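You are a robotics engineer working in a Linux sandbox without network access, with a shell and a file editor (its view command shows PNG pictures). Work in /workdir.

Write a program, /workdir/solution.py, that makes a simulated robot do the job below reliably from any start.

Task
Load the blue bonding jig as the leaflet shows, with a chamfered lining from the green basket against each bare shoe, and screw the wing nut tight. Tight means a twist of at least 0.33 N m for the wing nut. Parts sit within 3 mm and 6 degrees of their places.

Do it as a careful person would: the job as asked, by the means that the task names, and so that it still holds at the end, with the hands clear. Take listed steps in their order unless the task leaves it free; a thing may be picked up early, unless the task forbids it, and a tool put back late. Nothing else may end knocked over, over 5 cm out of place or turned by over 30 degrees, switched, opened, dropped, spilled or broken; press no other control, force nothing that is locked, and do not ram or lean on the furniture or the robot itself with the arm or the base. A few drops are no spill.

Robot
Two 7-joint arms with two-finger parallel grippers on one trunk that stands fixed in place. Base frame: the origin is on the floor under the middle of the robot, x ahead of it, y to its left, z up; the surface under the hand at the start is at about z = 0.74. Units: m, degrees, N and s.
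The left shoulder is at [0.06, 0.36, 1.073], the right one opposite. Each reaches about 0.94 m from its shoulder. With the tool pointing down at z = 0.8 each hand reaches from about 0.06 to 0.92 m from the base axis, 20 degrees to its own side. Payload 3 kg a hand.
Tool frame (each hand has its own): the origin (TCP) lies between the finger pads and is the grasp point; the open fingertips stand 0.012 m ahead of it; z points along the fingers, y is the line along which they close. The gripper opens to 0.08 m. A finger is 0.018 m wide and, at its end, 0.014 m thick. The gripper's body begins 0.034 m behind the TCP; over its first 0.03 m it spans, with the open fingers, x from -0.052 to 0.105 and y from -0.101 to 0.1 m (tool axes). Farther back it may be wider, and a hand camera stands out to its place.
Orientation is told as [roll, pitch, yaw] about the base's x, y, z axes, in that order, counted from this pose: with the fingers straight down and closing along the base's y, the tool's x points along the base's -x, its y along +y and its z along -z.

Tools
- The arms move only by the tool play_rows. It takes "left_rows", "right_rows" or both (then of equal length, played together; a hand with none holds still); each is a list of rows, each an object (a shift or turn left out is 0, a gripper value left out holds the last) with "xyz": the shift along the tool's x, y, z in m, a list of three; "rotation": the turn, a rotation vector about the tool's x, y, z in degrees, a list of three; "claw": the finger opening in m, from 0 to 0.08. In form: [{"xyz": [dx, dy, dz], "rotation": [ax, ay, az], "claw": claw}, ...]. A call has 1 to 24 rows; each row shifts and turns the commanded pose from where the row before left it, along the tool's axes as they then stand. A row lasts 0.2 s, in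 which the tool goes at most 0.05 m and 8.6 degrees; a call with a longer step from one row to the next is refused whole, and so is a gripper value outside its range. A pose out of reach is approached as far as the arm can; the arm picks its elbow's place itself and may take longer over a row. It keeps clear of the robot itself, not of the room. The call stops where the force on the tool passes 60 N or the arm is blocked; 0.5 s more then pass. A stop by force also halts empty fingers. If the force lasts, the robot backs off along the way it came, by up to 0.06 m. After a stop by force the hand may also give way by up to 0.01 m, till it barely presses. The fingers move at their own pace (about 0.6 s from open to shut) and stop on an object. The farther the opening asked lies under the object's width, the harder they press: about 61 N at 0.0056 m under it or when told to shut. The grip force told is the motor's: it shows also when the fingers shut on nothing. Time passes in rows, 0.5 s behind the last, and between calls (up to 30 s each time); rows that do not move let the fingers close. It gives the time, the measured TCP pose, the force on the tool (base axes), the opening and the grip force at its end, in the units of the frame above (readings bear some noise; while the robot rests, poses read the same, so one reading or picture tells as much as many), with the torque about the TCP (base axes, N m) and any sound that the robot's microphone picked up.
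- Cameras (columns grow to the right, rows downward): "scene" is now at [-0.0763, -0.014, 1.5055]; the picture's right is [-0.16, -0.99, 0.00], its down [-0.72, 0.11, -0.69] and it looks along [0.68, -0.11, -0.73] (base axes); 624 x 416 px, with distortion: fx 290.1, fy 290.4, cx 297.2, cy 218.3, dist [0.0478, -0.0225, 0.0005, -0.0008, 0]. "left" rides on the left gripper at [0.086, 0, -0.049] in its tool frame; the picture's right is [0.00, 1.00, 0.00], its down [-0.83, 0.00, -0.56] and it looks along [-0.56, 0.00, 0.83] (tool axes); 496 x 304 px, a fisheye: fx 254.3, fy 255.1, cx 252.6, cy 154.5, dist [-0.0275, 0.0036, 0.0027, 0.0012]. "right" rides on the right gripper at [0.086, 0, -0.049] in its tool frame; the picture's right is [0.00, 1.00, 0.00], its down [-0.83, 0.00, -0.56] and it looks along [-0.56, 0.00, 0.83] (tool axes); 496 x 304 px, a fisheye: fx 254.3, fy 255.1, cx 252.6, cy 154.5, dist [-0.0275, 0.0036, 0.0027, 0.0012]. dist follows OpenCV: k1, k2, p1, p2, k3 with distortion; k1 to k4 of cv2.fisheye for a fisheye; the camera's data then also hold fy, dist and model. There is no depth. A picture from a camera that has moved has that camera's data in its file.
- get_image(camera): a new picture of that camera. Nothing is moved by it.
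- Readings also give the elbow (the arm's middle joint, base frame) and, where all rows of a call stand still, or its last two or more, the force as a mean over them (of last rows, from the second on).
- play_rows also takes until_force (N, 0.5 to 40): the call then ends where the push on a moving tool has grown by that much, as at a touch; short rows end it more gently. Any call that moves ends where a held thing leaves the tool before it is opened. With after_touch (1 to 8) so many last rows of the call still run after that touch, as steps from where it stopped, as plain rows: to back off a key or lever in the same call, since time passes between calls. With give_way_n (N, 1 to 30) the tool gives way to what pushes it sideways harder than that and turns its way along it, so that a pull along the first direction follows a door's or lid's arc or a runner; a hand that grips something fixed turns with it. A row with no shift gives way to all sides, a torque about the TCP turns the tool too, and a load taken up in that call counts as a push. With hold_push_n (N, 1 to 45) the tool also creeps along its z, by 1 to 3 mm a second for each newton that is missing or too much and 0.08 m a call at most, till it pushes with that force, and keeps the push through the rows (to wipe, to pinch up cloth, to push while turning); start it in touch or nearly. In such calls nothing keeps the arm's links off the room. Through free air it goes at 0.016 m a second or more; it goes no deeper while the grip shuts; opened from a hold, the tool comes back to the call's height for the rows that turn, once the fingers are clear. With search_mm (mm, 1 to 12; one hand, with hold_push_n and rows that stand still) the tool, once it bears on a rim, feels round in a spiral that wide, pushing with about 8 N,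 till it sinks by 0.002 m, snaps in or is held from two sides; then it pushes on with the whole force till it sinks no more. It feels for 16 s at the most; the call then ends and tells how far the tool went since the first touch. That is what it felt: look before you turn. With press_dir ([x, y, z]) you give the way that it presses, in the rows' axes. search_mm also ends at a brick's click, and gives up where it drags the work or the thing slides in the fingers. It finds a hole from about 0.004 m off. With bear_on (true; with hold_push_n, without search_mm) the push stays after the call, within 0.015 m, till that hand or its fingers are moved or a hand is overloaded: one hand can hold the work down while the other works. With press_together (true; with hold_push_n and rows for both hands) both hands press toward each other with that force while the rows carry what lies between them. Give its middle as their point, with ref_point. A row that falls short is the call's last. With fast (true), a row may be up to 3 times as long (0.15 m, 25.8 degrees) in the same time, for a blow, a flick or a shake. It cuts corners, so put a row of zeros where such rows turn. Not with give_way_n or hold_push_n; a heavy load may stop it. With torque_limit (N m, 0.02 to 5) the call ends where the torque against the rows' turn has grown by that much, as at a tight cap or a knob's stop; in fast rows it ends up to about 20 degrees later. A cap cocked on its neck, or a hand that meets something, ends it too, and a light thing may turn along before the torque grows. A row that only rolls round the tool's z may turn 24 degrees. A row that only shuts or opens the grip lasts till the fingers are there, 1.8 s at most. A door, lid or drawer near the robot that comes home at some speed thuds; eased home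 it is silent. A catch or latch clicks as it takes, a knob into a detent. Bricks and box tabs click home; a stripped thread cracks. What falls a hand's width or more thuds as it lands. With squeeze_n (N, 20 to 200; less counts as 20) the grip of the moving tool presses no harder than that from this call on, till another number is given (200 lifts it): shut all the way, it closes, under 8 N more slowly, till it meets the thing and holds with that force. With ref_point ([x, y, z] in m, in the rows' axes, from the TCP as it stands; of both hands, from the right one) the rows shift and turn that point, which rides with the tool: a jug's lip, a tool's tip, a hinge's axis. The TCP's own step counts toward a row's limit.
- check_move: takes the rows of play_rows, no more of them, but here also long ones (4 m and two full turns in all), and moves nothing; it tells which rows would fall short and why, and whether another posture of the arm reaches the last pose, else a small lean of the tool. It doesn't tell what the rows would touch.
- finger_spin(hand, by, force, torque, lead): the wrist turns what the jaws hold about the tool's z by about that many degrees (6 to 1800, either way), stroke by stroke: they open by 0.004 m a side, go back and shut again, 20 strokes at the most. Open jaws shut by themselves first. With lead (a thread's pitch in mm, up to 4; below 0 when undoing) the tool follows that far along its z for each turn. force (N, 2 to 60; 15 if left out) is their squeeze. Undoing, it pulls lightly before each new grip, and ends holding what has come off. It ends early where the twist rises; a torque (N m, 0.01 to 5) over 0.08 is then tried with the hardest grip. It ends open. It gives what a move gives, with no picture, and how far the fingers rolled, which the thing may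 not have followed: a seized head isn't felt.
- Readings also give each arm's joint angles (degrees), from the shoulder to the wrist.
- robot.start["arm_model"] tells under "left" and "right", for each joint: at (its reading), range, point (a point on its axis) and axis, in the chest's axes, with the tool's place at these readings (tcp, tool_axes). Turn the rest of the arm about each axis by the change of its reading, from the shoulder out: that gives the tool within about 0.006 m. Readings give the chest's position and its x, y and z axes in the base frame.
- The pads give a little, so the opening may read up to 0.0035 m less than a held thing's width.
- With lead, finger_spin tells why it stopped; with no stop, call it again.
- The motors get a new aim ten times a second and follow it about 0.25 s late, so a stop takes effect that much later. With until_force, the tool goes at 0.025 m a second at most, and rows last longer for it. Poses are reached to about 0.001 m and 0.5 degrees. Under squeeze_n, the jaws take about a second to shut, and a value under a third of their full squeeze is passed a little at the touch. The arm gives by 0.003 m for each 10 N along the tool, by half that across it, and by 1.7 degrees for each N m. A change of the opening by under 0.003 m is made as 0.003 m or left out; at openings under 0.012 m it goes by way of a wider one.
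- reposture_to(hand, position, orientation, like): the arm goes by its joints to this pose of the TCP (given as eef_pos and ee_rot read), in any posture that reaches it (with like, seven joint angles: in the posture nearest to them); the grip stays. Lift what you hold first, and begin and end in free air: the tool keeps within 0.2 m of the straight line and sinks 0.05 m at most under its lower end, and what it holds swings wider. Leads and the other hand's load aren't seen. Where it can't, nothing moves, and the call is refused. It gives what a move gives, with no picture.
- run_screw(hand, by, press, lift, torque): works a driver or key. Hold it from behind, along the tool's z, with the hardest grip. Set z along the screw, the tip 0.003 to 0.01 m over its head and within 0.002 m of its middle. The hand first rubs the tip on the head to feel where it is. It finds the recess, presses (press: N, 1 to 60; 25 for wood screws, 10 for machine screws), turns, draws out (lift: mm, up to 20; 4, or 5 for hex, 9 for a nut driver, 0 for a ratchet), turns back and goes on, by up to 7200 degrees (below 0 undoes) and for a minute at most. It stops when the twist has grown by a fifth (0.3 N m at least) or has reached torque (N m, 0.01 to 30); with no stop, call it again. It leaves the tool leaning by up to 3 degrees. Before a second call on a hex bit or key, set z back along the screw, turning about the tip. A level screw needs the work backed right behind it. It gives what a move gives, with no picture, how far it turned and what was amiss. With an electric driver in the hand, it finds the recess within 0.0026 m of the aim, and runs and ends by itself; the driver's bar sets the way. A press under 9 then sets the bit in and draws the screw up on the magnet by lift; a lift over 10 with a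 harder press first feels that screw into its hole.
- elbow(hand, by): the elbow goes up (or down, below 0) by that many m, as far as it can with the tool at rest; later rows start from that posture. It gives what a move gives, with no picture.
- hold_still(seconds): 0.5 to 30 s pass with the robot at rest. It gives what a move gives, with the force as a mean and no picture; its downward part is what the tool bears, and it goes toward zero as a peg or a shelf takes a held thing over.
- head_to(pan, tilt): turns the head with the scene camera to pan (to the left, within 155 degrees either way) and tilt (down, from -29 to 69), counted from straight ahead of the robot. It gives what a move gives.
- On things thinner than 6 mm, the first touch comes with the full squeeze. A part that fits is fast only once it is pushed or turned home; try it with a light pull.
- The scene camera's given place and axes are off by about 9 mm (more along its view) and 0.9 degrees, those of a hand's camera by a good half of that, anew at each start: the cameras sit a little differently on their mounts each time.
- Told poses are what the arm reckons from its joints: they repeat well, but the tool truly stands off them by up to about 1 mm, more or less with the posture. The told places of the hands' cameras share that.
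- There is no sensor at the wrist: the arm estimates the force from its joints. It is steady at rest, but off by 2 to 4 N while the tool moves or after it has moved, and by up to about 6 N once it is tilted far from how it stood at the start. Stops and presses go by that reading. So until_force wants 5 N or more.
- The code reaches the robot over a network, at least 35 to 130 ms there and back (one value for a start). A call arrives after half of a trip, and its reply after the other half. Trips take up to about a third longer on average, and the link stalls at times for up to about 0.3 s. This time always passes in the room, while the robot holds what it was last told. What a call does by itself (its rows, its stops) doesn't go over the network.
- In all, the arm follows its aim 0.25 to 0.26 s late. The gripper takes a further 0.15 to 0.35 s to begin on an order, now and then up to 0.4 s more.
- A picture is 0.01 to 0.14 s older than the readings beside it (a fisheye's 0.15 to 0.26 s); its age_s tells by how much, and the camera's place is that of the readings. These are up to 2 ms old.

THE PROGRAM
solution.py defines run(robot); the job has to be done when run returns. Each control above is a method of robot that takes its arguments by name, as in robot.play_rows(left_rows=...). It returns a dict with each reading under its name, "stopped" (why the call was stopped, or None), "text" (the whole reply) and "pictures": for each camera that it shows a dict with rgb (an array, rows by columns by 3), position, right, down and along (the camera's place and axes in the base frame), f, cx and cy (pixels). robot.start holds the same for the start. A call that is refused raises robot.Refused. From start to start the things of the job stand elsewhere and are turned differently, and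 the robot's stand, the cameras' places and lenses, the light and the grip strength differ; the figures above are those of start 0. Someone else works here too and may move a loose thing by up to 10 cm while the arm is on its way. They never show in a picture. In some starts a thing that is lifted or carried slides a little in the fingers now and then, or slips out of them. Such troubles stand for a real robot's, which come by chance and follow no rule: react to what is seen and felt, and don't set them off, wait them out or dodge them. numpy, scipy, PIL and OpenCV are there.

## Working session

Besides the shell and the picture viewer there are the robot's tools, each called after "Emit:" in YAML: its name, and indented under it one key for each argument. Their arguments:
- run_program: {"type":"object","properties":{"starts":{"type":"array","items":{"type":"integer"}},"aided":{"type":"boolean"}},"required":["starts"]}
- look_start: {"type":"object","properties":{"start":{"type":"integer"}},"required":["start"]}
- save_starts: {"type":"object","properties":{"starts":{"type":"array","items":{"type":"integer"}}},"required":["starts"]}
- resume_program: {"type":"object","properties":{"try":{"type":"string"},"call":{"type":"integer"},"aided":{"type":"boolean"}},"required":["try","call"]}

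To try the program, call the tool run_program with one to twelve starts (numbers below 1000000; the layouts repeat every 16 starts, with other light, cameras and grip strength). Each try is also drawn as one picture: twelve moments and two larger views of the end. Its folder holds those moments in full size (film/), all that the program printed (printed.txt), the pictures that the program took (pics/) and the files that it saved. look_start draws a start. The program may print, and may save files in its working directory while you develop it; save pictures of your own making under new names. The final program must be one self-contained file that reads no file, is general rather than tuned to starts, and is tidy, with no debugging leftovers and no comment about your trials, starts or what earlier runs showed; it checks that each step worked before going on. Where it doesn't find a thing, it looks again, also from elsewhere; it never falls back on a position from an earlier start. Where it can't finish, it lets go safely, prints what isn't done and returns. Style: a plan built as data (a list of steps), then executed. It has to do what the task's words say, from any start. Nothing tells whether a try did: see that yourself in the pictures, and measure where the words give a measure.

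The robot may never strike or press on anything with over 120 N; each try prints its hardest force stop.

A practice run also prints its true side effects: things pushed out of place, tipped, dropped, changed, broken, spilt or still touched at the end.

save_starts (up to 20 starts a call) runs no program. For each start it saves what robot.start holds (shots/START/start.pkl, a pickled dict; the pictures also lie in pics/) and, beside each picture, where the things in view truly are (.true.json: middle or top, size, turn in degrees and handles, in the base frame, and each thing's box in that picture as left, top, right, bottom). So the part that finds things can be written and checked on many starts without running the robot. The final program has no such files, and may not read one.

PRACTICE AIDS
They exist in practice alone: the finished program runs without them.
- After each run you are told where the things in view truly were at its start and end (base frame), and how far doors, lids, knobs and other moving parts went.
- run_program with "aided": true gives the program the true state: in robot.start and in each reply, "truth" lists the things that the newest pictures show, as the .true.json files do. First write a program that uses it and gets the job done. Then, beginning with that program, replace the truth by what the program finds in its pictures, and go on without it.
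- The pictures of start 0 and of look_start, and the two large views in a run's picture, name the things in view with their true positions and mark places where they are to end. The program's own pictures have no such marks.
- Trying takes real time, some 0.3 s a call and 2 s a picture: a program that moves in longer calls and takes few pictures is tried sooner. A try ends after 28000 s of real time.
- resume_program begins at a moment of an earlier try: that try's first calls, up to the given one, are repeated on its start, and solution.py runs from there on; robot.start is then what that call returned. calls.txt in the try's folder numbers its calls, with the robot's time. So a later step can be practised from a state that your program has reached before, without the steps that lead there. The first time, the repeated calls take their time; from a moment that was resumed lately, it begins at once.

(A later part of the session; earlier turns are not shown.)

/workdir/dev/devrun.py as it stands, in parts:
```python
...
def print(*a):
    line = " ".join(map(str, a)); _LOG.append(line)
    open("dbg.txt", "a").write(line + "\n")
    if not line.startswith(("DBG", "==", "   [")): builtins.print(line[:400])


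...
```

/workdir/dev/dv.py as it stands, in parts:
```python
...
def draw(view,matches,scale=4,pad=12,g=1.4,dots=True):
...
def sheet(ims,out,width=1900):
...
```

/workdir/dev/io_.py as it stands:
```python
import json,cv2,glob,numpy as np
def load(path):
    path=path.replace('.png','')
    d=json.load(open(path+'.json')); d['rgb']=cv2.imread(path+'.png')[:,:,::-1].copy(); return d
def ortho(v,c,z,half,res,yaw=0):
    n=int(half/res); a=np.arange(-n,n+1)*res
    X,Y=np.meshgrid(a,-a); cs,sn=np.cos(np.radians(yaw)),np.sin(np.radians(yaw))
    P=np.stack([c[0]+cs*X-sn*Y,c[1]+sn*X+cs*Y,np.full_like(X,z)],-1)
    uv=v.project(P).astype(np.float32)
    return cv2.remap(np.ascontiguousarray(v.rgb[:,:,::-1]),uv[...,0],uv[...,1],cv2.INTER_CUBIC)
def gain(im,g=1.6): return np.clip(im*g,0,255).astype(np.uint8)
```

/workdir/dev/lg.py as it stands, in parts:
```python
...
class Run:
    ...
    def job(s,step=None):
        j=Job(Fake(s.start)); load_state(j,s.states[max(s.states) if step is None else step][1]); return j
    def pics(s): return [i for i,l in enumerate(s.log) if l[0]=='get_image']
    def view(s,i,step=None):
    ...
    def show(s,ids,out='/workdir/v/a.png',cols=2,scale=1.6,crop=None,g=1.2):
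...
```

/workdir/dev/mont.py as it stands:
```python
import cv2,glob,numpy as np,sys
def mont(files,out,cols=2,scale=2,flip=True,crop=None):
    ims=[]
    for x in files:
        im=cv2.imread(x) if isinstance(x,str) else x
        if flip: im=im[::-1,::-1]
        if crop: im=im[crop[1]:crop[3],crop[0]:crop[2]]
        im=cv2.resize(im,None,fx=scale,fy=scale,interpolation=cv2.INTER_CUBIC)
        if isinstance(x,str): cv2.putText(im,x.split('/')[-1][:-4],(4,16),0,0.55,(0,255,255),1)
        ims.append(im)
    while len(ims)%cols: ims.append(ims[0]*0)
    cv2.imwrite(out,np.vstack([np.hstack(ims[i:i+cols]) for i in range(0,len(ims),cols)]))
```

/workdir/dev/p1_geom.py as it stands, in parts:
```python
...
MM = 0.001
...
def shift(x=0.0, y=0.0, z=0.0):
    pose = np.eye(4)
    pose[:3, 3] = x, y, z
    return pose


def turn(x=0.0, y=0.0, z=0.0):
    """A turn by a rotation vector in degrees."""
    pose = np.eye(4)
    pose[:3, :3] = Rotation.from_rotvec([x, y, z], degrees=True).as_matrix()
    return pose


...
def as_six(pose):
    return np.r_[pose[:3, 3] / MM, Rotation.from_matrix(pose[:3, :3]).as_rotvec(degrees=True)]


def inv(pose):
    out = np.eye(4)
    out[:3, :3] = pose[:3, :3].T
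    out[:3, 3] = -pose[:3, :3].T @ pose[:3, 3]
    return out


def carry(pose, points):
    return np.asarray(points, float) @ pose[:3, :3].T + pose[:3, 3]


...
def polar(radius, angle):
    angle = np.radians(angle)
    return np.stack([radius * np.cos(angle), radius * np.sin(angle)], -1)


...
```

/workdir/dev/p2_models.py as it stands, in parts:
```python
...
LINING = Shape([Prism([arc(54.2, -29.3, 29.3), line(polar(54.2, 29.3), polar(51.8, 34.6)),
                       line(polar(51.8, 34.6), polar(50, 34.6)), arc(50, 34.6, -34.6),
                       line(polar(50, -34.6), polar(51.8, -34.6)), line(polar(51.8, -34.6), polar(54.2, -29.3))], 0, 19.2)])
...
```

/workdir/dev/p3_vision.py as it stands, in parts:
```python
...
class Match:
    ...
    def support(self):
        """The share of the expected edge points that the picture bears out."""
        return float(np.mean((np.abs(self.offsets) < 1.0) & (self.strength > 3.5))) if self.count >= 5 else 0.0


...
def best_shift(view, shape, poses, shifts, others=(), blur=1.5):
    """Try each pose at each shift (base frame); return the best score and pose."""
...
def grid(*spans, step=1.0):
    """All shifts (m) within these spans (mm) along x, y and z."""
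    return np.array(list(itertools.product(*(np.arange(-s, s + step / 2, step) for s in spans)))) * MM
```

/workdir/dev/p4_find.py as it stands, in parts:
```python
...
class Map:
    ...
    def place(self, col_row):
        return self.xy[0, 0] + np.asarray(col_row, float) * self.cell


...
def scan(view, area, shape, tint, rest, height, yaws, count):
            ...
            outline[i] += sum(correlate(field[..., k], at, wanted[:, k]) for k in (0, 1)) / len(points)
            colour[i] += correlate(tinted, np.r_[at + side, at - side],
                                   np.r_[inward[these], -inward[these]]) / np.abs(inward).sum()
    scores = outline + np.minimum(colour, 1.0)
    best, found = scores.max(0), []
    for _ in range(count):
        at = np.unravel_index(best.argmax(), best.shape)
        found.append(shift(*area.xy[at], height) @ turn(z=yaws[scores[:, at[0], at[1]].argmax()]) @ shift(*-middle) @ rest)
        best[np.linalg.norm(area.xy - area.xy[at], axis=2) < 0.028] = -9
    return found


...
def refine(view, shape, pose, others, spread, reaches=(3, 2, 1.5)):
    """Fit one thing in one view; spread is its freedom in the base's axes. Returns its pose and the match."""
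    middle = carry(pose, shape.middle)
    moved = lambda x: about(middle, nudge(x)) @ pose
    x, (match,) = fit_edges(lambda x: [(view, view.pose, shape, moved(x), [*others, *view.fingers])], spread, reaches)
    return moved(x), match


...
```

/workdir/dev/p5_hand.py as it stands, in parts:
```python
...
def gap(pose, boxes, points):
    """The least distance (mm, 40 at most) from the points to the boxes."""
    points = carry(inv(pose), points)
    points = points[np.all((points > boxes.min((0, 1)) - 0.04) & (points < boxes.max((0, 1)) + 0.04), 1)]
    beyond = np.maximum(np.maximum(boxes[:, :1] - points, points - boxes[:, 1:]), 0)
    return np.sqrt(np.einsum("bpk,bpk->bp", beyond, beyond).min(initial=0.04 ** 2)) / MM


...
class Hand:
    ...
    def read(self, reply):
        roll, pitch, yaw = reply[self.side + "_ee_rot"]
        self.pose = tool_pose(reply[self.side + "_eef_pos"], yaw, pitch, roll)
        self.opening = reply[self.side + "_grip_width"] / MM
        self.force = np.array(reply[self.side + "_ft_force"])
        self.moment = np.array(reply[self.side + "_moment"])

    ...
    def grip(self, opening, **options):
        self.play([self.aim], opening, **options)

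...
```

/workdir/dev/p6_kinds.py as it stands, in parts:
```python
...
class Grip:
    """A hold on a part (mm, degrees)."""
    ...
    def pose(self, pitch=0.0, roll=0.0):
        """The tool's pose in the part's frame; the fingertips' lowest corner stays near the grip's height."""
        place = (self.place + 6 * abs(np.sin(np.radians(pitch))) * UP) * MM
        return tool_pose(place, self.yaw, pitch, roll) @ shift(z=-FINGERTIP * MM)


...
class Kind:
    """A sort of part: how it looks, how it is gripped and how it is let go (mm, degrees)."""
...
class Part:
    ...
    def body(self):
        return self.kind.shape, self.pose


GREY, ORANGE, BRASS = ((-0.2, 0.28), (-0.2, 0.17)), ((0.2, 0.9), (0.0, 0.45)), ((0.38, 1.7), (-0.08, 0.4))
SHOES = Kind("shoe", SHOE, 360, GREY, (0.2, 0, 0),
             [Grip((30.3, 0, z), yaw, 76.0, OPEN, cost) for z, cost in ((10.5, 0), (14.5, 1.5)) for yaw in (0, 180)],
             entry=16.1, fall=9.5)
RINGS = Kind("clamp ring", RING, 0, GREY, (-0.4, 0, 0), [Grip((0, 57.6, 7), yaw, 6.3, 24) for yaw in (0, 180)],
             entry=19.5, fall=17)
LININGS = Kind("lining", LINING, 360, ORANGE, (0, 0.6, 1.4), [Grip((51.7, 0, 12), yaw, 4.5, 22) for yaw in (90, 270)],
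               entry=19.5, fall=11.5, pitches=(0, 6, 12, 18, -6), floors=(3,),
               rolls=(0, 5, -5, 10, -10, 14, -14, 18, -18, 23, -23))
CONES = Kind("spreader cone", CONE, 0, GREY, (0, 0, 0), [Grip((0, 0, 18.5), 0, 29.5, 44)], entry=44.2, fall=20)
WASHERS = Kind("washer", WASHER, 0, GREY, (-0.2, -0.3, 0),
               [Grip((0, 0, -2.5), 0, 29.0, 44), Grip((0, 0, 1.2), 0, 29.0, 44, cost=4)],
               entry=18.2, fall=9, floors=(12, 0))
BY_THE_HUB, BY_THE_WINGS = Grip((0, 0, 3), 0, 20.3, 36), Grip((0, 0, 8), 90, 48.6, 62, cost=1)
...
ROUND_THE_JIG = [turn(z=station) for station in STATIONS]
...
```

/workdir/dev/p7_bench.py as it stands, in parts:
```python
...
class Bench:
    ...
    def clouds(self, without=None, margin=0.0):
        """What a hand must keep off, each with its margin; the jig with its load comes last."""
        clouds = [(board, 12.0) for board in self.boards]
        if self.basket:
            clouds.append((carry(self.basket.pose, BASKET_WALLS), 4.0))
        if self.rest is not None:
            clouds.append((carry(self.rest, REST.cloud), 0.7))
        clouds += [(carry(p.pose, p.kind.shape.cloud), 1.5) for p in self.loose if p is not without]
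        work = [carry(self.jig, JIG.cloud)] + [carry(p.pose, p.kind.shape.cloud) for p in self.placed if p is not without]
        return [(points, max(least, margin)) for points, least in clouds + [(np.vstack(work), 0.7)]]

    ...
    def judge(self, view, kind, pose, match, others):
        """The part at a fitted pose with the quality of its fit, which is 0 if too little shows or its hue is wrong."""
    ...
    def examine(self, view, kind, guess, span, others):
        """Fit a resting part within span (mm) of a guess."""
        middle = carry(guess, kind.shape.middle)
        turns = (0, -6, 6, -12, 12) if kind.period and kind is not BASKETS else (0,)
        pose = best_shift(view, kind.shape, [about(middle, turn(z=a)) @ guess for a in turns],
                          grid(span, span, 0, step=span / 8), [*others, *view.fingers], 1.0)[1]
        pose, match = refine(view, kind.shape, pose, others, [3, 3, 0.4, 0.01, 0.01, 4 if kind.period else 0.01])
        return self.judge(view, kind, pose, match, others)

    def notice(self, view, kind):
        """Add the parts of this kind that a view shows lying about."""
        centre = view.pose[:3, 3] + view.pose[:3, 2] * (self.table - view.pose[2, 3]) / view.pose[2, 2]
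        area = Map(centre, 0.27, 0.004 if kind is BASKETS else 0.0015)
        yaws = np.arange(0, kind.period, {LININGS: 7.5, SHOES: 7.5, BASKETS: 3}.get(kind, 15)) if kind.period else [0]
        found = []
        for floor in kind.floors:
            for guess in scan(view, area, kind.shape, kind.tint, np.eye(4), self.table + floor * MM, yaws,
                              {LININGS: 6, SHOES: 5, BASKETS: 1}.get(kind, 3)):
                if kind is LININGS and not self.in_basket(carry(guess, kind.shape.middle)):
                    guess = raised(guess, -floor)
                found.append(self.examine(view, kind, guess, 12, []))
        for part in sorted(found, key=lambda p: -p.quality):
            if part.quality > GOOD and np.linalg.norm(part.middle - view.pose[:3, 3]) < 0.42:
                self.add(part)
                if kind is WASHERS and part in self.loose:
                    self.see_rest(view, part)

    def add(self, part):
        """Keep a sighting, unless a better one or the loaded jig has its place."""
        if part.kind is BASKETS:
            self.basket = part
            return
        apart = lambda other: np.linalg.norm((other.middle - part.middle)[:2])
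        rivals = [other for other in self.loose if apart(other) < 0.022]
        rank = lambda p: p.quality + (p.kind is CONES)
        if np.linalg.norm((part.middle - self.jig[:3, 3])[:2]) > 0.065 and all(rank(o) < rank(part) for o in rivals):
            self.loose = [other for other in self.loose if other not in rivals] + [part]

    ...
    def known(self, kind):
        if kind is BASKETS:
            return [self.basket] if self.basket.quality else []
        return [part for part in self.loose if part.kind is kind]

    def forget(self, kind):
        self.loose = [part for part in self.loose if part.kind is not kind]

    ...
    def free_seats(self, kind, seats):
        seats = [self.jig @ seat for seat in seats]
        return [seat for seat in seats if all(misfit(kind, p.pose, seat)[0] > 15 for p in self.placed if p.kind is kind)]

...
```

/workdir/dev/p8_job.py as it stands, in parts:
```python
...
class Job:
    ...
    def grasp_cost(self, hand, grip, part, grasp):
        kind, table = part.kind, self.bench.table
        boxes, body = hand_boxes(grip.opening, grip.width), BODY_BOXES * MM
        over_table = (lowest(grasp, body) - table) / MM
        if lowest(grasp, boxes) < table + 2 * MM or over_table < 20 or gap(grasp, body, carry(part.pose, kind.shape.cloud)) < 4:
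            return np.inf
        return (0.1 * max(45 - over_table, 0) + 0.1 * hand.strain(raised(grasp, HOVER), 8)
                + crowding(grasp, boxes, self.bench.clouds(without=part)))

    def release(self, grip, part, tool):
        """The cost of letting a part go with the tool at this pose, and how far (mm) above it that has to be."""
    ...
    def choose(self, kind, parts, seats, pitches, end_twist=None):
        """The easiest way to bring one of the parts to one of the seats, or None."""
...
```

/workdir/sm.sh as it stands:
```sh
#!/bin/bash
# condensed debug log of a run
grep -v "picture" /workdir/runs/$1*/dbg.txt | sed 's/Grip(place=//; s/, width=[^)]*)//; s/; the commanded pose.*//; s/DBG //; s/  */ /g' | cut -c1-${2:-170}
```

View /workdir/v/a.png

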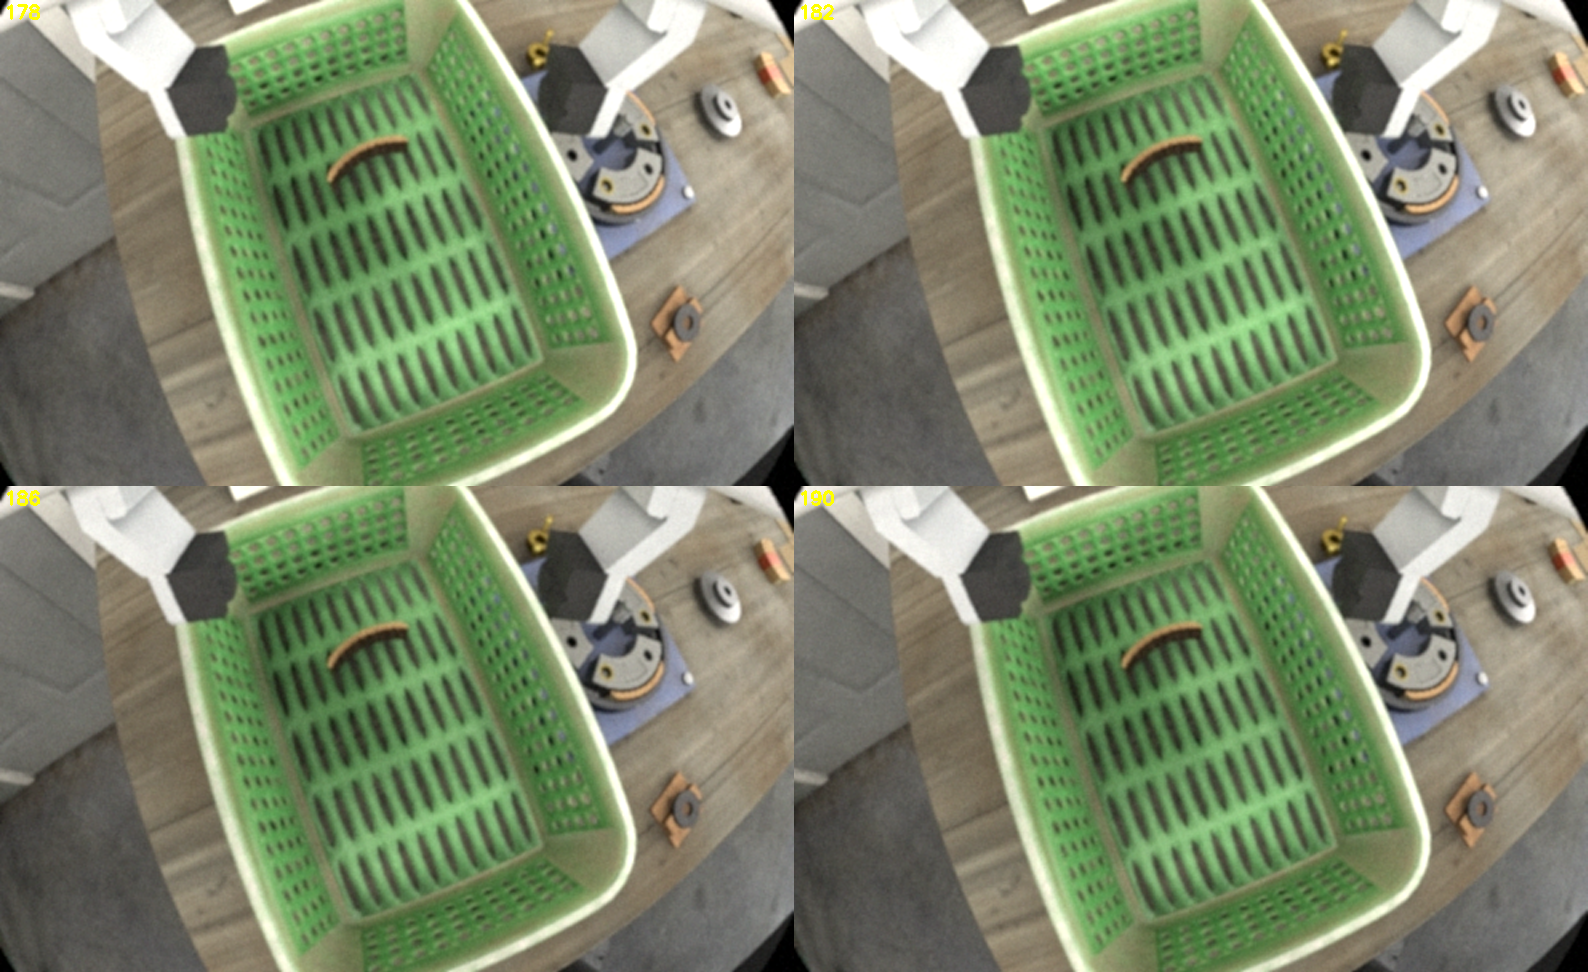

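```bash
cd /workdir/dev; ../sm.sh 020_start28 170 | grep -v "choose lining inf" | sed -n '/step 6/,$p' | head -70; python3 -c "
from lg import *
r=Run('020_start28'); print(r.pics()[-24:], {k:v[0] for k,v in r.states.items()})
j=r.job(99); b=j.bench
print('jig',as_six(b.jig)); print('basket',as_six(b.basket.pose))
for p in b.loose: print(p.kind.name, as_six(p.pose), as_six(inv(b.basket.pose)@p.pose@shift(x=.052)), p.quality)
ids=[i for i in r.pics() if i>r.states[6][0]]
r.show(ids[:3]+ids[-9:],cols=3,scale=1.25)
"; tail -30 ../runs/020_start28/printed.txt | cut -c1-250
```

```text
== step 6 stand the first lining between a shoe and the ring call 98 cpu 29
survey [0.53 0.15 0.74] [('washer', 1.76), ('wing nut', 1.9), ('spreader cone', 1.47), ('lining', 1.95), ('lining', 1.87), ('lining', 1.7)]
choose lining 2.5 ('right', (51.7, 0, 12), yaw=90, 6)
again lining 1.92 [ 0.54 -0.05 -0.04 -0. -0. 0.17]
close 0.92 365 [-0.15 -0.17 0.02 -0. 0. 0.08]
grasp off [-0.42 0.09 0.04 -0.09 0.1 -0.06] 0.0
width 3.9
held 0.88 229 [ 0.03 -0.1 -0.17 0.06 0.62 0.63]
held 0.89 229 [ 0.43 -0.06 -0.65 0.06 0.5 0.39]
line up [ 0.34 0.14 -0.17 -0.04 0.08 0.04] [0.64 0.18 0.06 0.15 0.52 0.71]
lowered 8.984375 0.0 9.846899525501662 [-0.4 -1.2 -0.4]
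seated lining 0.96 [-0.95 2.72 -0.76 0.44 0.36 -0.07] 2.9413919482604354 0.57512455253432
== step 7 stand the second lining between a shoe and the ring call 119 cpu 33
choose lining 7.1 ('right', (51.7, 0, 12), yaw=90, 6)
again lining 0.0 [10.6 -7.17 0.02 -0. 0. 12.29]
choose lining 3.3 ('right', (51.7, 0, 12), yaw=90, 6)
again lining 0.0 [15.03 -8.23 0. -0. -0. 12.81]
choose lining 2.3 ('right', (51.7, 0, 12), yaw=90, 0)
choose lining 2.4 ('right', (51.7, 0, 12), yaw=270, 0)
choose lining 2.1 ('right', (51.7, 0, 12), yaw=270, 0)
choose lining 1.8 ('right', (51.7, 0, 12), yaw=270, 0)
choose lining 1.6 ('right', (51.7, 0, 12), yaw=270, 0)
choose lining 1.7 ('right', (51.7, 0, 12), yaw=270, 0)
choose lining 2.1 ('right', (51.7, 0, 12), yaw=270, 0)
choose lining 2.2 ('right', (51.7, 0, 12), yaw=90, 0)
choose lining 6.4 ('right', (51.7, 0, 12), yaw=90, 0)
choose lining 6.7 ('right', (51.7, 0, 12), yaw=270, 0)
choose lining 5.8 ('right', (51.7, 0, 12), yaw=90, 18)
choose lining 5.4 ('right', (51.7, 0, 12), yaw=270, -6)
choose lining 5.3 ('right', (51.7, 0, 12), yaw=270, 0)
choose lining 5.4 ('right', (51.7, 0, 12), yaw=270, 6)
choose lining 4.9 ('right', (51.7, 0, 12), yaw=270, 18)
choose lining 7.0 ('right', (51.7, 0, 12), yaw=90, -6)
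choose lining 2.4 ('right', (51.7, 0, 12), yaw=90, 0)
choose lining 2.4 ('right', (51.7, 0, 12), yaw=270, 0)
choose lining 2.0 ('right', (51.7, 0, 12), yaw=270, 0)
choose lining 1.7 ('right', (51.7, 0, 12), yaw=270, 0)
choose lining 1.6 ('right', (51.7, 0, 12), yaw=270, 0)
choose lining 1.8 ('right', (51.7, 0, 12), yaw=270, 0)
choose lining 2.1 ('right', (51.7, 0, 12), yaw=270, 0)
choose lining 2.2 ('right', (51.7, 0, 12), yaw=90, 0)
choose lining 2.4 ('right', (51.7, 0, 12), yaw=90, 0)
choose lining 2.3 ('right', (51.7, 0, 12), yaw=270, 0)
choose lining 2.0 ('right', (51.7, 0, 12), yaw=270, 0)
choose lining 1.6 ('right', (51.7, 0, 12), yaw=270, 0)
choose lining 1.6 ('right', (51.7, 0, 12), yaw=270, 0)
choose lining 1.9 ('right', (51.7, 0, 12), yaw=270, 0)
choose lining 2.2 ('right', (51.7, 0, 12), yaw=270, 0)
choose lining 2.2 ('right', (51.7, 0, 12), yaw=90, 0)
Trouble: no hand can bring the lining to its seat.
survey [0.53 0.15 0.74] [('washer', 1.76), ('wing nut', 1.9), ('spreader cone', 1.47), ('lining', 1.75), ('lining', 1.7)]
choose lining 2.3 ('right', (51.7, 0, 12), yaw=90, 0)
choose lining 2.4 ('right', (51.7, 0, 12), yaw=270, 0)
choose lining 2.1 ('right', (51.7, 0, 12), yaw=270, 0)
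choose lining 1.8 ('right', (51.7, 0, 12), yaw=270, 0)
choose lining 1.6 ('right', (51.7, 0, 12), yaw=270, 0)
choose lining 1.7 ('right', (51.7, 0, 12), yaw=270, 0)
choose lining 2.1 ('right', (51.7, 0, 12), yaw=270, 0)
choose lining 2.2 ('right', (51.7, 0, 12), yaw=90, 0)
choose lining 6.4 ('right', (51.7, 0, 12), yaw=90, 0)
choose lining 6.7 ('right', (51.7, 0, 12), yaw=270, 0)
choose lining 5.8 ('right', (51.7, 0, 12), yaw=90, 18)
choose lining 5.4 ('right', (51.7, 0, 12), yaw=270, -6)
choose lining 5.3 ('right', (51.7, 0, 12), yaw=270, 0)
choose lining 5.4 ('right', (51.7, 0, 12), yaw=270, 6)
choose lining 4.9 ('right', (51.7, 0, 12), yaw=270, 18)
choose lining 7.0 ('right', (51.7, 0, 12), yaw=90, -6)
choose lining 2.4 ('right', (51.7, 0, 12), yaw=90, 0)
choose lining 2.4 ('right', (51.7, 0, 12), yaw=270, 0)
choose lining 2.0 ('right', (51.7, 0, 12), yaw=270, 0)
[70, 78, 80, 82, 90, 98, 100, 102, 104, 111, 119, 121, 123, 127, 131, 135, 139, 143, 145, 147, 155, 157, 163, 165] {0: 0, 1: 3, 2: 21, 3: 38, 4: 58, 5: 78, 6: 98, 7: 119, 99: 169}
jig [655.65 -41.74 753.73   0.     0.    39.84]
basket [534.79 148.73 739.99  -0.     0.    28.31]
washer [544.09 -78.53 752.35   0.    -0.     0.  ] [ -53.79 -229.15   12.36    0.     -0.    -28.31] 1.7616447502152683
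wing nut [798.63 -54.56 740.33   0.    -0.    88.78] [ 161.53 -258.84    0.35   -0.     -0.     60.47] 1.9028183304898454
spreader cone [822.93  41.82 740.32   0.    -0.     0.  ] [ 248.78 -255.42    0.33    0.     -0.    -28.31] 1.4699447472131935
lining [442.19  98.48 743.19  -0.     0.    23.13] [-53.56  -5.02   3.19  -0.    -0.    -5.17] 2.0563691250338483
Trouble: no hand can bring the lining to its seat.
Trouble: no hand can bring the lining to its seat.
Trouble: no hand can bring the lining to its seat.
Trouble: no hand can bring the lining to its seat.
Trouble: no hand can bring the lining to its seat.
Trouble: the fingers met something at the lining.
Trouble: the fingers met something at the lining.
Trouble: the fingers met something at the lining.
NOT DONE stand the second lining between a shoe and the ring
```

View /workdir/v/a.png

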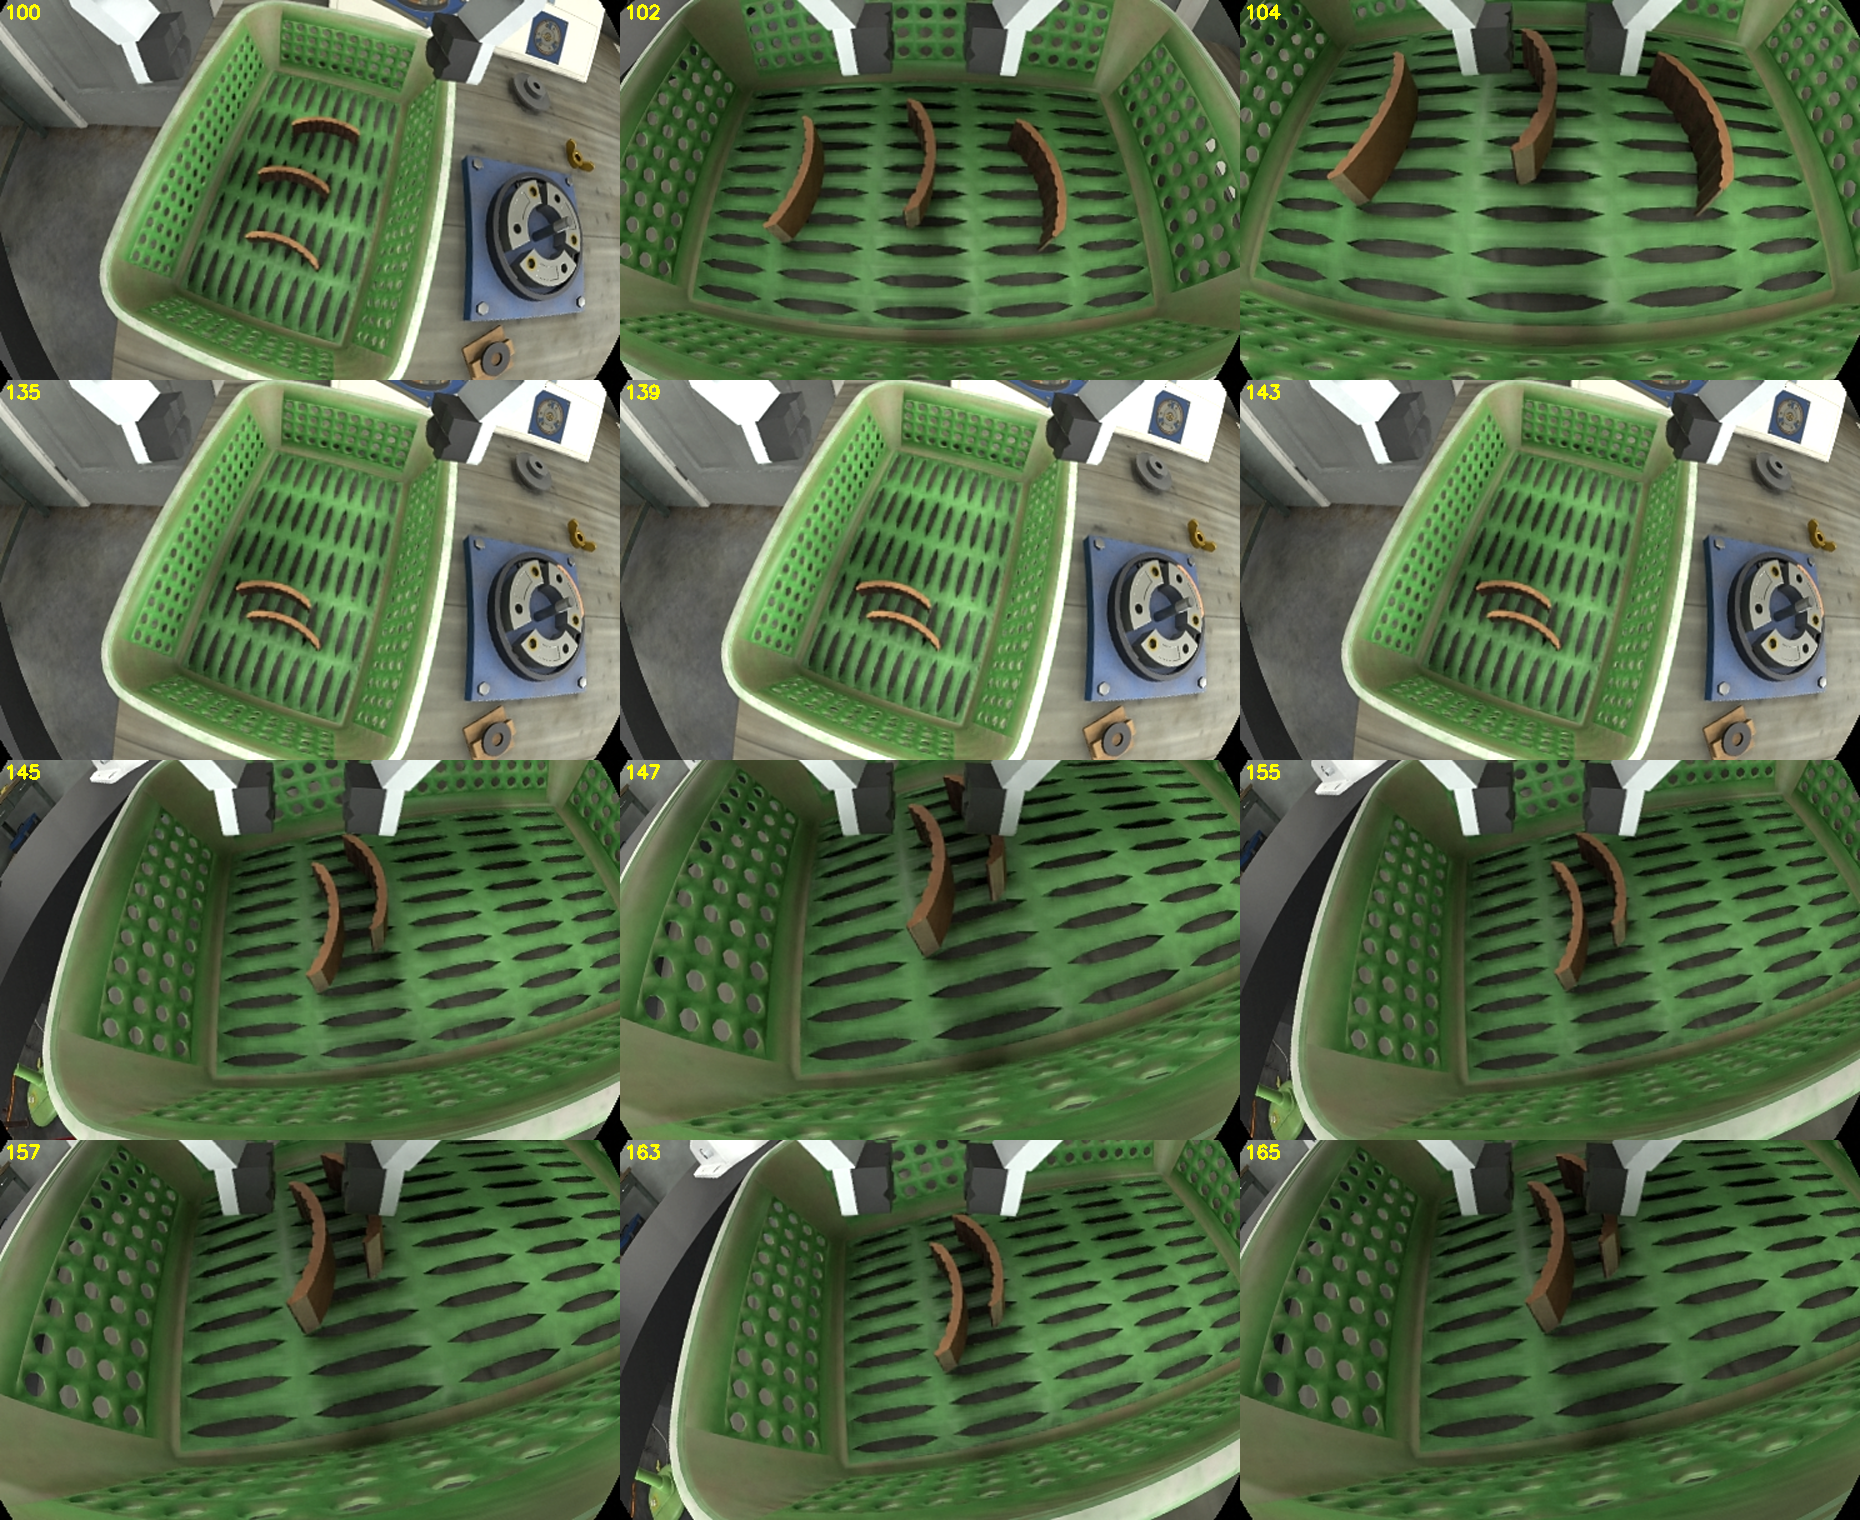

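```bash
cd /workdir; ls runs/020_start28; grep -h "seated lining" runs/019*/dbg.txt runs/020*/dbg.txt | sed 's/DBG seated lining//; s/  */ /g' | cut -c1-70; grep -h "lowered" runs/020*/dbg.txt | awk '$4>0.1' | cut -c1-100; head -5 runs/020_start28/calls.txt; tail -2 runs/020_start17/calls.txt
```

```text
calls.txt
dbg.txt
film
film.png
log.pkl
pics
printed.txt
solution.py
 0.89 [-1.18 0.46 0.95 0.3 1.08 -0.75] 1.0349056724749621 1.3432476845
 0.87 [-0.85 -0.93 1.13 -0.61 0.14 -0.89] 2.04067607570885 1.087731211
 0.91 [ 0.1 -0.24 -0.1 0.11 -0.14 0.24] 0.09383805143275437 0.29637099
 0.86 [-0.45 0.14 0.07 -0.34 -0.67 0.23] 0.9352623085882993 0.78645413
 0.85 [-0.67 0.86 -0.18 -0.37 -0.09 -0.5 ] 0.8600492198337423 0.631566
 0.87 [ 0.24 -0.16 0.6 0.14 0.21 -0.24] 0.6352551466068364 0.343467846
 0.95 [-0.82 0.65 0.35 0.28 0.39 -0.22] 0.8698262341929623 0.527132627
 0.83 [ 0.03 -0.87 -0.08 0.17 -0.6 0.12] 0.9082040469365059 0.63753519
 0.86 [-0.47 0.59 0.06 -0.44 -0.36 -0.82] 0.6497598224038662 0.9987610
 0.91 [-1.09 0.45 0.7 -0.02 0.61 0.26] 1.2161487311176704 0.6689306317
 0.8 [-0.25 -0.05 -0.07 0.16 -0.41 -1.09] 1.0725655770525868 1.1784068
 0.95 [-2.52 -0.97 -0.31 -0.47 0.58 0.53] 2.5941145198377757 0.9142478
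 0.86 [ 0.17 1.3 -0.73 0.01 -0.29 -1.76] 0.5227244427583096 1.78819855
 0.87 [-0.05 -0.48 0.02 -0.19 -0.59 0.88] 0.6079364963592094 1.0773921
 0.88 [ 0.07 0.72 -0.17 -0.24 -0.21 -1.37] 0.37784139320711363 1.40973
 0.88 [ 0.02 -0.04 0.31 0.33 -0.03 -1.6 ] 1.466626872087575 1.63566844
 0.87 [-1.42 -0.07 1.01 -0.01 0.29 1.21] 1.8407774374884638 1.24588133
 0.88 [-1.13 0.52 0.29 0.11 0.38 -0.72] 1.0770329862145724 0.820110218
 0.87 [-0.97 -0.55 -0.91 0. -0.08 1.03] 1.332941929408153 1.0383424303
 0.86 [-0.13 0.06 -0.15 0.07 -0.14 0.79] 0.7257813338430126 0.80509658
 0.96 [-0.95 2.72 -0.76 0.44 0.36 -0.07] 2.9413919482604354 0.57512455
 0.89 [-1.41 0.88 -1.04 0.93 0.08 1.17] 2.456687357706377 1.4981870913
 0.95 [-0.18 -1.02 -0.72 0.27 0.18 1.24] 0.8787791437900668 1.28555542
 0.92 [-1.5 -0.02 -0.11 0.17 -0.11 0.85] 1.6586158029495202 0.87297272
DBG lowered 8.625 10.093596707538953 19.018596707538915 [ 0.4  0.7 -0.9]
DBG lowered 6.109375 9.37850286085995 15.78787786086 [0.5 1.  0.9]
1 3.7 s play_rows
2 6.9 s play_rows
3 6.9 s get_image
4 12.3 s play_rows
5 12.4 s get_image
283 514.1 s play_rows
284 519.0 s play_rows
```

```bash
cd /workdir/dev; python3 - <<'E'
import re
s=open('p6_kinds.py').read()
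old=s[s.index('LININGS = Kind('):s.index('CONES = Kind(')]
new='''LININGS = Kind("lining", LINING, 360, ORANGE, (0, 0.6, 1.4),
               [Grip((*polar(51.7, along_arc), z), along_arc + yaw, 4.5, opening, 0.06 * abs(along_arc) + cost)
                for along_arc in (0, 12, -12, 22, -22) for yaw in (90, 270)
                for z, opening, cost in ((12, 22, 0), (12, 12.5, 1.5), (14.5, 10, 4))],
               entry=19.5, fall=11.5, pitches=(0, 6, 12, 18, -6, -12, 24), floors=(3,),
               rolls=(0, 5, -5, 10, -10, 14, -14, 18, -18, 23, -23))
'''
s=s.replace(old,new); open('p6_kinds.py','w').write(s)
E
cat > c9.py <<'E'
from lg import *
import builtins
_p=builtins.print
def print(*a,**k):
    if not (a and str(a[0]).startswith('DBG')): _p(*a,**k)
import dv; dv.print=print
r=Run('020_start21'); j=r.job(8); b=j.bench
part=b.known(LININGS)[0]; seats=b.free_seats(LININGS,ROUND_THE_JIG)
t=time.time(); w=j.choose(LININGS,[part],seats,LININGS.pitches); print(time.time()-t,w.grip, w.hand.side, j.release(w.grip,part,w.seat@inv(w.held)))
for y in (-36,-24,-12,0,12,24,36):
    row=[]
    for x in (0,40,60,70,80,90,100):
        part.pose=b.basket.pose@shift(x=x*MM,y=y*MM,z=3.6*MM)@turn(z=5)@shift(x=-.052)
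        t=time.time(); w=j.choose(LININGS,[part],seats,LININGS.pitches)
        row.append('   --    ' if w is None else '%3d/%2d/%2d'%(np.degrees(np.arctan2(w.grip.place[1],w.grip.place[0])),w.grip.place[2],w.grip.opening))
    print(y,row,round(time.time()-t,1))
E
python3 c9.py
```

```text
3.1990506649017334 Grip(place=(np.float64(47.93540528110291), np.float64(-19.367160879602654), 12), yaw=248, width=4.5, opening=22, cost=1.3199999999999998) left (np.float64(3.235948263222568), 9.703125)
-36 ['-22/12/22', '-22/12/22', '-22/12/22', '-22/12/22', '-22/12/22', '-22/14/10', '   --    '] 2.3
-24 ['-22/12/22', '-22/12/22', '-22/12/22', '-22/12/22', '-22/12/22', '-22/12/22', '-22/14/10'] 2.4
-12 ['-22/12/22', '-22/12/22', '-22/12/22', '-22/12/22', '-22/12/22', '-22/12/22', '-22/14/10'] 2.3
0 ['-22/12/22', '-22/12/22', '-22/12/22', '-22/12/22', '-22/12/22', '-22/12/22', '-22/14/10'] 2.2
12 ['-22/12/22', '-22/12/22', '-22/12/22', '-22/12/22', '-22/12/22', '-22/12/22', '-22/14/10'] 2.1
24 ['-22/12/22', '-22/12/22', '-22/12/22', '-22/12/22', '-22/12/22', '-22/14/10', '-22/14/10'] 1.9
36 ['-22/12/22', '-22/12/22', '-22/12/22', '-22/12/22', '-22/12/22', '-22/14/10', '-22/14/10'] 1.9
```

```bash
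cd /workdir/dev; cat > c10.py <<'E'
exec(open('c9.py').read().split("r=Run(")[0])
r=Run('020_start28'); j=r.job(7); b=j.bench
b.forget(LININGS); seats=b.free_seats(LININGS,ROUND_THE_JIG)
at=lambda x,y,a=0: Part(LININGS,b.basket.pose@shift(x=x*MM,y=y*MM,z=3.6*MM)@turn(z=a)@shift(x=-.052))
base=list(b.loose)
for dy in (0,10,20,30):
    row=[]
    for dx in (8,12,16,20,22,24):
        ps=[at(-55,-5),at(-55+dx,-5+dy)]; b.loose=base+ps
        t=time.time(); w=j.choose(LININGS,ps,seats,LININGS.pitches)
        row.append('   --    ' if w is None else '%3d/%2d/%2d'%(np.degrees(np.arctan2(w.grip.place[1],w.grip.place[0])),w.grip.place[2],w.grip.opening))
    print(dy,row,round(time.time()-t,1))
E
python3 c10.py
```

```text
0 ['   --    ', '   --    ', '   --    ', '-12/14/10', '  0/14/10', '  0/12/12'] 6.5
10 ['   --    ', '   --    ', ' 12/14/10', ' 12/14/10', ' 22/12/12', '  0/12/12'] 6.5
20 ['   --    ', '-22/14/10', '-22/12/22', ' 12/12/12', ' 12/12/12', ' 12/12/12'] 5.9
30 ['-22/12/22', '-12/12/22', '-12/12/22', '  0/12/12', '  0/12/12', '  0/12/12'] 4.9
```

```bash
cd /workdir/dev; python3 - <<'E'
s=open('p4_find.py').read()
s=s.replace('''        best[np.linalg.norm(area.xy - area.xy[at], axis=2) < 0.028] = -9
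''','''        aside = (area.xy - area.xy[at]) @ found[-1][:2, :2]
        best[np.linalg.norm(aside / np.where(np.ptp(shape.box, axis=0)[:2] < 0.02, 0.009, 0.028), axis=2) < 1] = -9
''')
open('p4_find.py','w').write(s)
s=open('p7_bench.py').read()
s=s.replace('''        apart = lambda other: np.linalg.norm((other.middle - part.middle)[:2])
        rivals = [other for other in self.loose if apart(other) < 0.022]
''','''        rivals = [other for other in self.loose if max(other.overlap(part), part.overlap(other)) > 0.2]
''')
s=s.replace("{LININGS: 6, SHOES: 5","{LININGS: 7, SHOES: 5")
s=s.replace("[(carry(p.pose, p.kind.shape.cloud), 1.5) for","[(p.cloud, 1.5) for").replace("[carry(p.pose, p.kind.shape.cloud) for","[p.cloud for")
open('p7_bench.py','w').write(s)
s=open('p6_kinds.py').read()
s=s.replace('''        return self.kind.shape, self.pose
''','''        return self.kind.shape, self.pose

    @property
    def cloud(self):
        return carry(self.pose, self.kind.shape.cloud)

    def overlap(self, other):
        """The share of this part that, seen from above, lies on the other."""
        return np.mean(cKDTree(other.cloud[:, :2]).query(self.cloud[:, :2])[0] < 2 * MM)
''')
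open('p6_kinds.py','w').write(s)
s=open('p8_job.py').read()
s=s.replace("gap(grasp, body, carry(part.pose, kind.shape.cloud))","gap(grasp, body, part.cloud)").replace("kind, table = part.kind, self.bench.table\n        boxes, body","table = self.bench.table\n        boxes, body")
open('p8_job.py','w').write(s)
E
cat > c11.py <<'E'
exec(open('c9.py').read().split("r=Run(")[0])
r=Run('020_start28'); j=r.job(7); b=j.bench
for i in (121,123,127,135,143,145,147,163):
    b.forget(LININGS); t=time.time(); b.notice(r.view(i,7),LININGS)
    print(i,round(time.time()-t,1),[(as_six(inv(b.basket.pose)@p.pose@shift(x=.052))[[0,1,5]].round(1).tolist(),round(p.quality,2)) for p in b.known(LININGS)])
r.show([119,121,123,127],scale=1.3)
E
python3 c11.py
```

```text
121 1.5 [([-50.7, -5.3, -5.0], np.float64(2.09)), ([3.3, 6.4, 6.1], np.float64(2.05))]
123 1.4 [([-51.6, -4.5, -5.2], np.float64(2.09)), ([-29.7, 13.1, 4.8], np.float64(2.05))]
127 1.4 [([-30.2, 3.1, -4.6], np.float64(1.75)), ([-52.0, -4.1, -2.8], np.float64(1.7))]
135 1.4 [([-51.9, -3.7, -3.3], np.float64(1.82)), ([-30.0, 3.8, -4.8], np.float64(1.8))]
143 1.4 [([-50.8, -4.6, -1.2], np.float64(1.66)), ([-30.3, 0.5, -8.6], np.float64(1.65))]
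145 1.4 [([-52.6, -5.1, -5.3], np.float64(2.05)), ([-30.5, 12.2, 4.4], np.float64(1.92))]
147 1.4 [([-52.6, -5.0, -5.0], np.float64(2.04))]
163 1.4 [([-53.4, -5.4, -5.1], np.float64(2.06)), ([-34.1, 11.3, 4.6], np.float64(1.88))]
```

View /workdir/v/a.png

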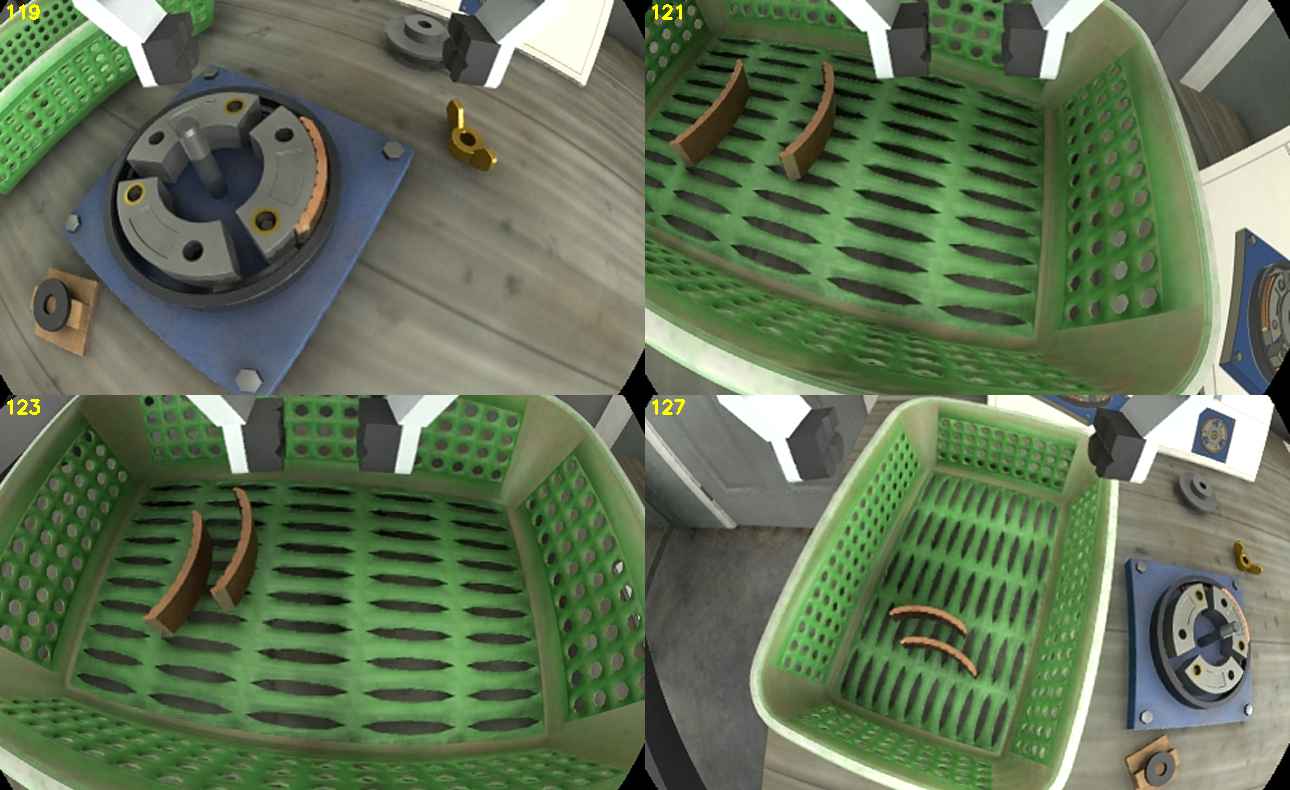

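```bash
cd /workdir/dev; python3 - <<'E'
s=open('p7_bench.py').read()
s=s.replace('''        pose, match = refine(view, kind.shape, pose, others, [3, 3, 0.4, 0.01, 0.01, 4 if kind.period else 0.01])
        return self.judge(view, kind, pose, match, others)
''','''        freedom = [3, 3, 0.4, 0.01, 0.01, 4 if kind.period else 0.01]
        pose, match = refine(view, kind.shape, pose, others, freedom)
        if kind is LININGS:
            pose = best_shift(view, LINING, [pose @ turn(z=a) for a in np.arange(-18, 19, 1.5)], grid(0.5, 0.5, 0, step=0.5),
                              [*others, *view.fingers], 1.0)[1]
            pose, match = refine(view, LINING, pose, others, freedom, (2, 1.5))
        return self.judge(view, kind, pose, match, others)
''')
open('p7_bench.py','w').write(s)
E
python3 c11.py
```

```text
121 2.1 [([-50.7, -5.3, -5.0], np.float64(2.09)), ([3.3, 6.4, 6.1], np.float64(2.05))]
123 1.9 [([-51.6, -4.5, -5.2], np.float64(2.09)), ([-29.7, 13.1, 4.8], np.float64(2.05))]
127 2.0 [([-52.1, -5.7, -4.7], np.float64(1.9)), ([-30.2, 3.2, -4.4], np.float64(1.75))]
135 2.0 [([-52.0, -4.6, -4.4], np.float64(1.9)), ([-30.0, 4.0, -4.6], np.float64(1.79))]
143 2.0 [([-51.8, -4.1, -3.4], np.float64(1.89)), ([-29.9, 3.8, -4.9], np.float64(1.75))]
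145 2.0 [([-52.6, -5.1, -5.3], np.float64(2.05)), ([-30.5, 12.6, 4.9], np.float64(1.94))]
147 2.0 [([-52.6, -5.0, -5.0], np.float64(2.03))]
163 1.9 [([-53.4, -5.4, -5.1], np.float64(2.06)), ([-34.2, 12.2, 5.5], np.float64(1.88))]
```

```bash
cd /workdir/dev; cat > c12.py <<'E'
exec(open('c9.py').read().split("r=Run(")[0])
r=Run('020_start28'); j=r.job(7); b=j.bench
v=r.view(127,7); b.forget(LININGS); b.notice(v,LININGS)
p=b.known(LININGS)[1]
ims=[]
for a in np.arange(-6,16,2):
    pose=p.pose@turn(z=a)
    s=best_shift(v,LINING,[pose],grid(1,1,0,step=0.25),v.fingers,1.0)
    pp,m=refine(v,LINING,pose,[],[3,3,.4,.01,.01,4],(2,1.5))
    print(a,round(s[0],3),as_six(inv(pose)@s[1])[:2],round(b.judge(v,LININGS,pp,m,[]).quality,2),round(m.support(),2),as_six(inv(p.pose)@pp)[5].round(1))
    if a in (0,10): ims.append(draw(v,[m],scale=9,pad=14))
sheet(ims,'/workdir/v/a.png')
E
python3 c12.py
```

```text
-6 0.5 [0.07 1.03] 1.55 0.68 -5.7
-4 0.546 [0.34 0.94] 1.67 0.73 -3.4
-2 0.571 [0.61 0.83] 1.77 0.81 -1.9
0 0.576 [ 0.46 -0.2 ] 1.76 0.78 -0.0
2 0.576 [ 0.35 -1.  ] 1.67 0.69 2.4
4 0.563 [ 0.42 -1.35] 1.7 0.75 3.8
6 0.506 [ 0.37 -1.37] 1.65 0.73 6.3
8 0.515 [0.05 0.56] 1.87 0.91 8.3
10 0.522 [ 0.48 -0.63] 1.86 0.91 9.7
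12 0.504 [ 0.66 -0.79] 1.77 0.87 12.1
14 0.478 [ 0.48 -1.01] 1.71 0.83 14.1
```

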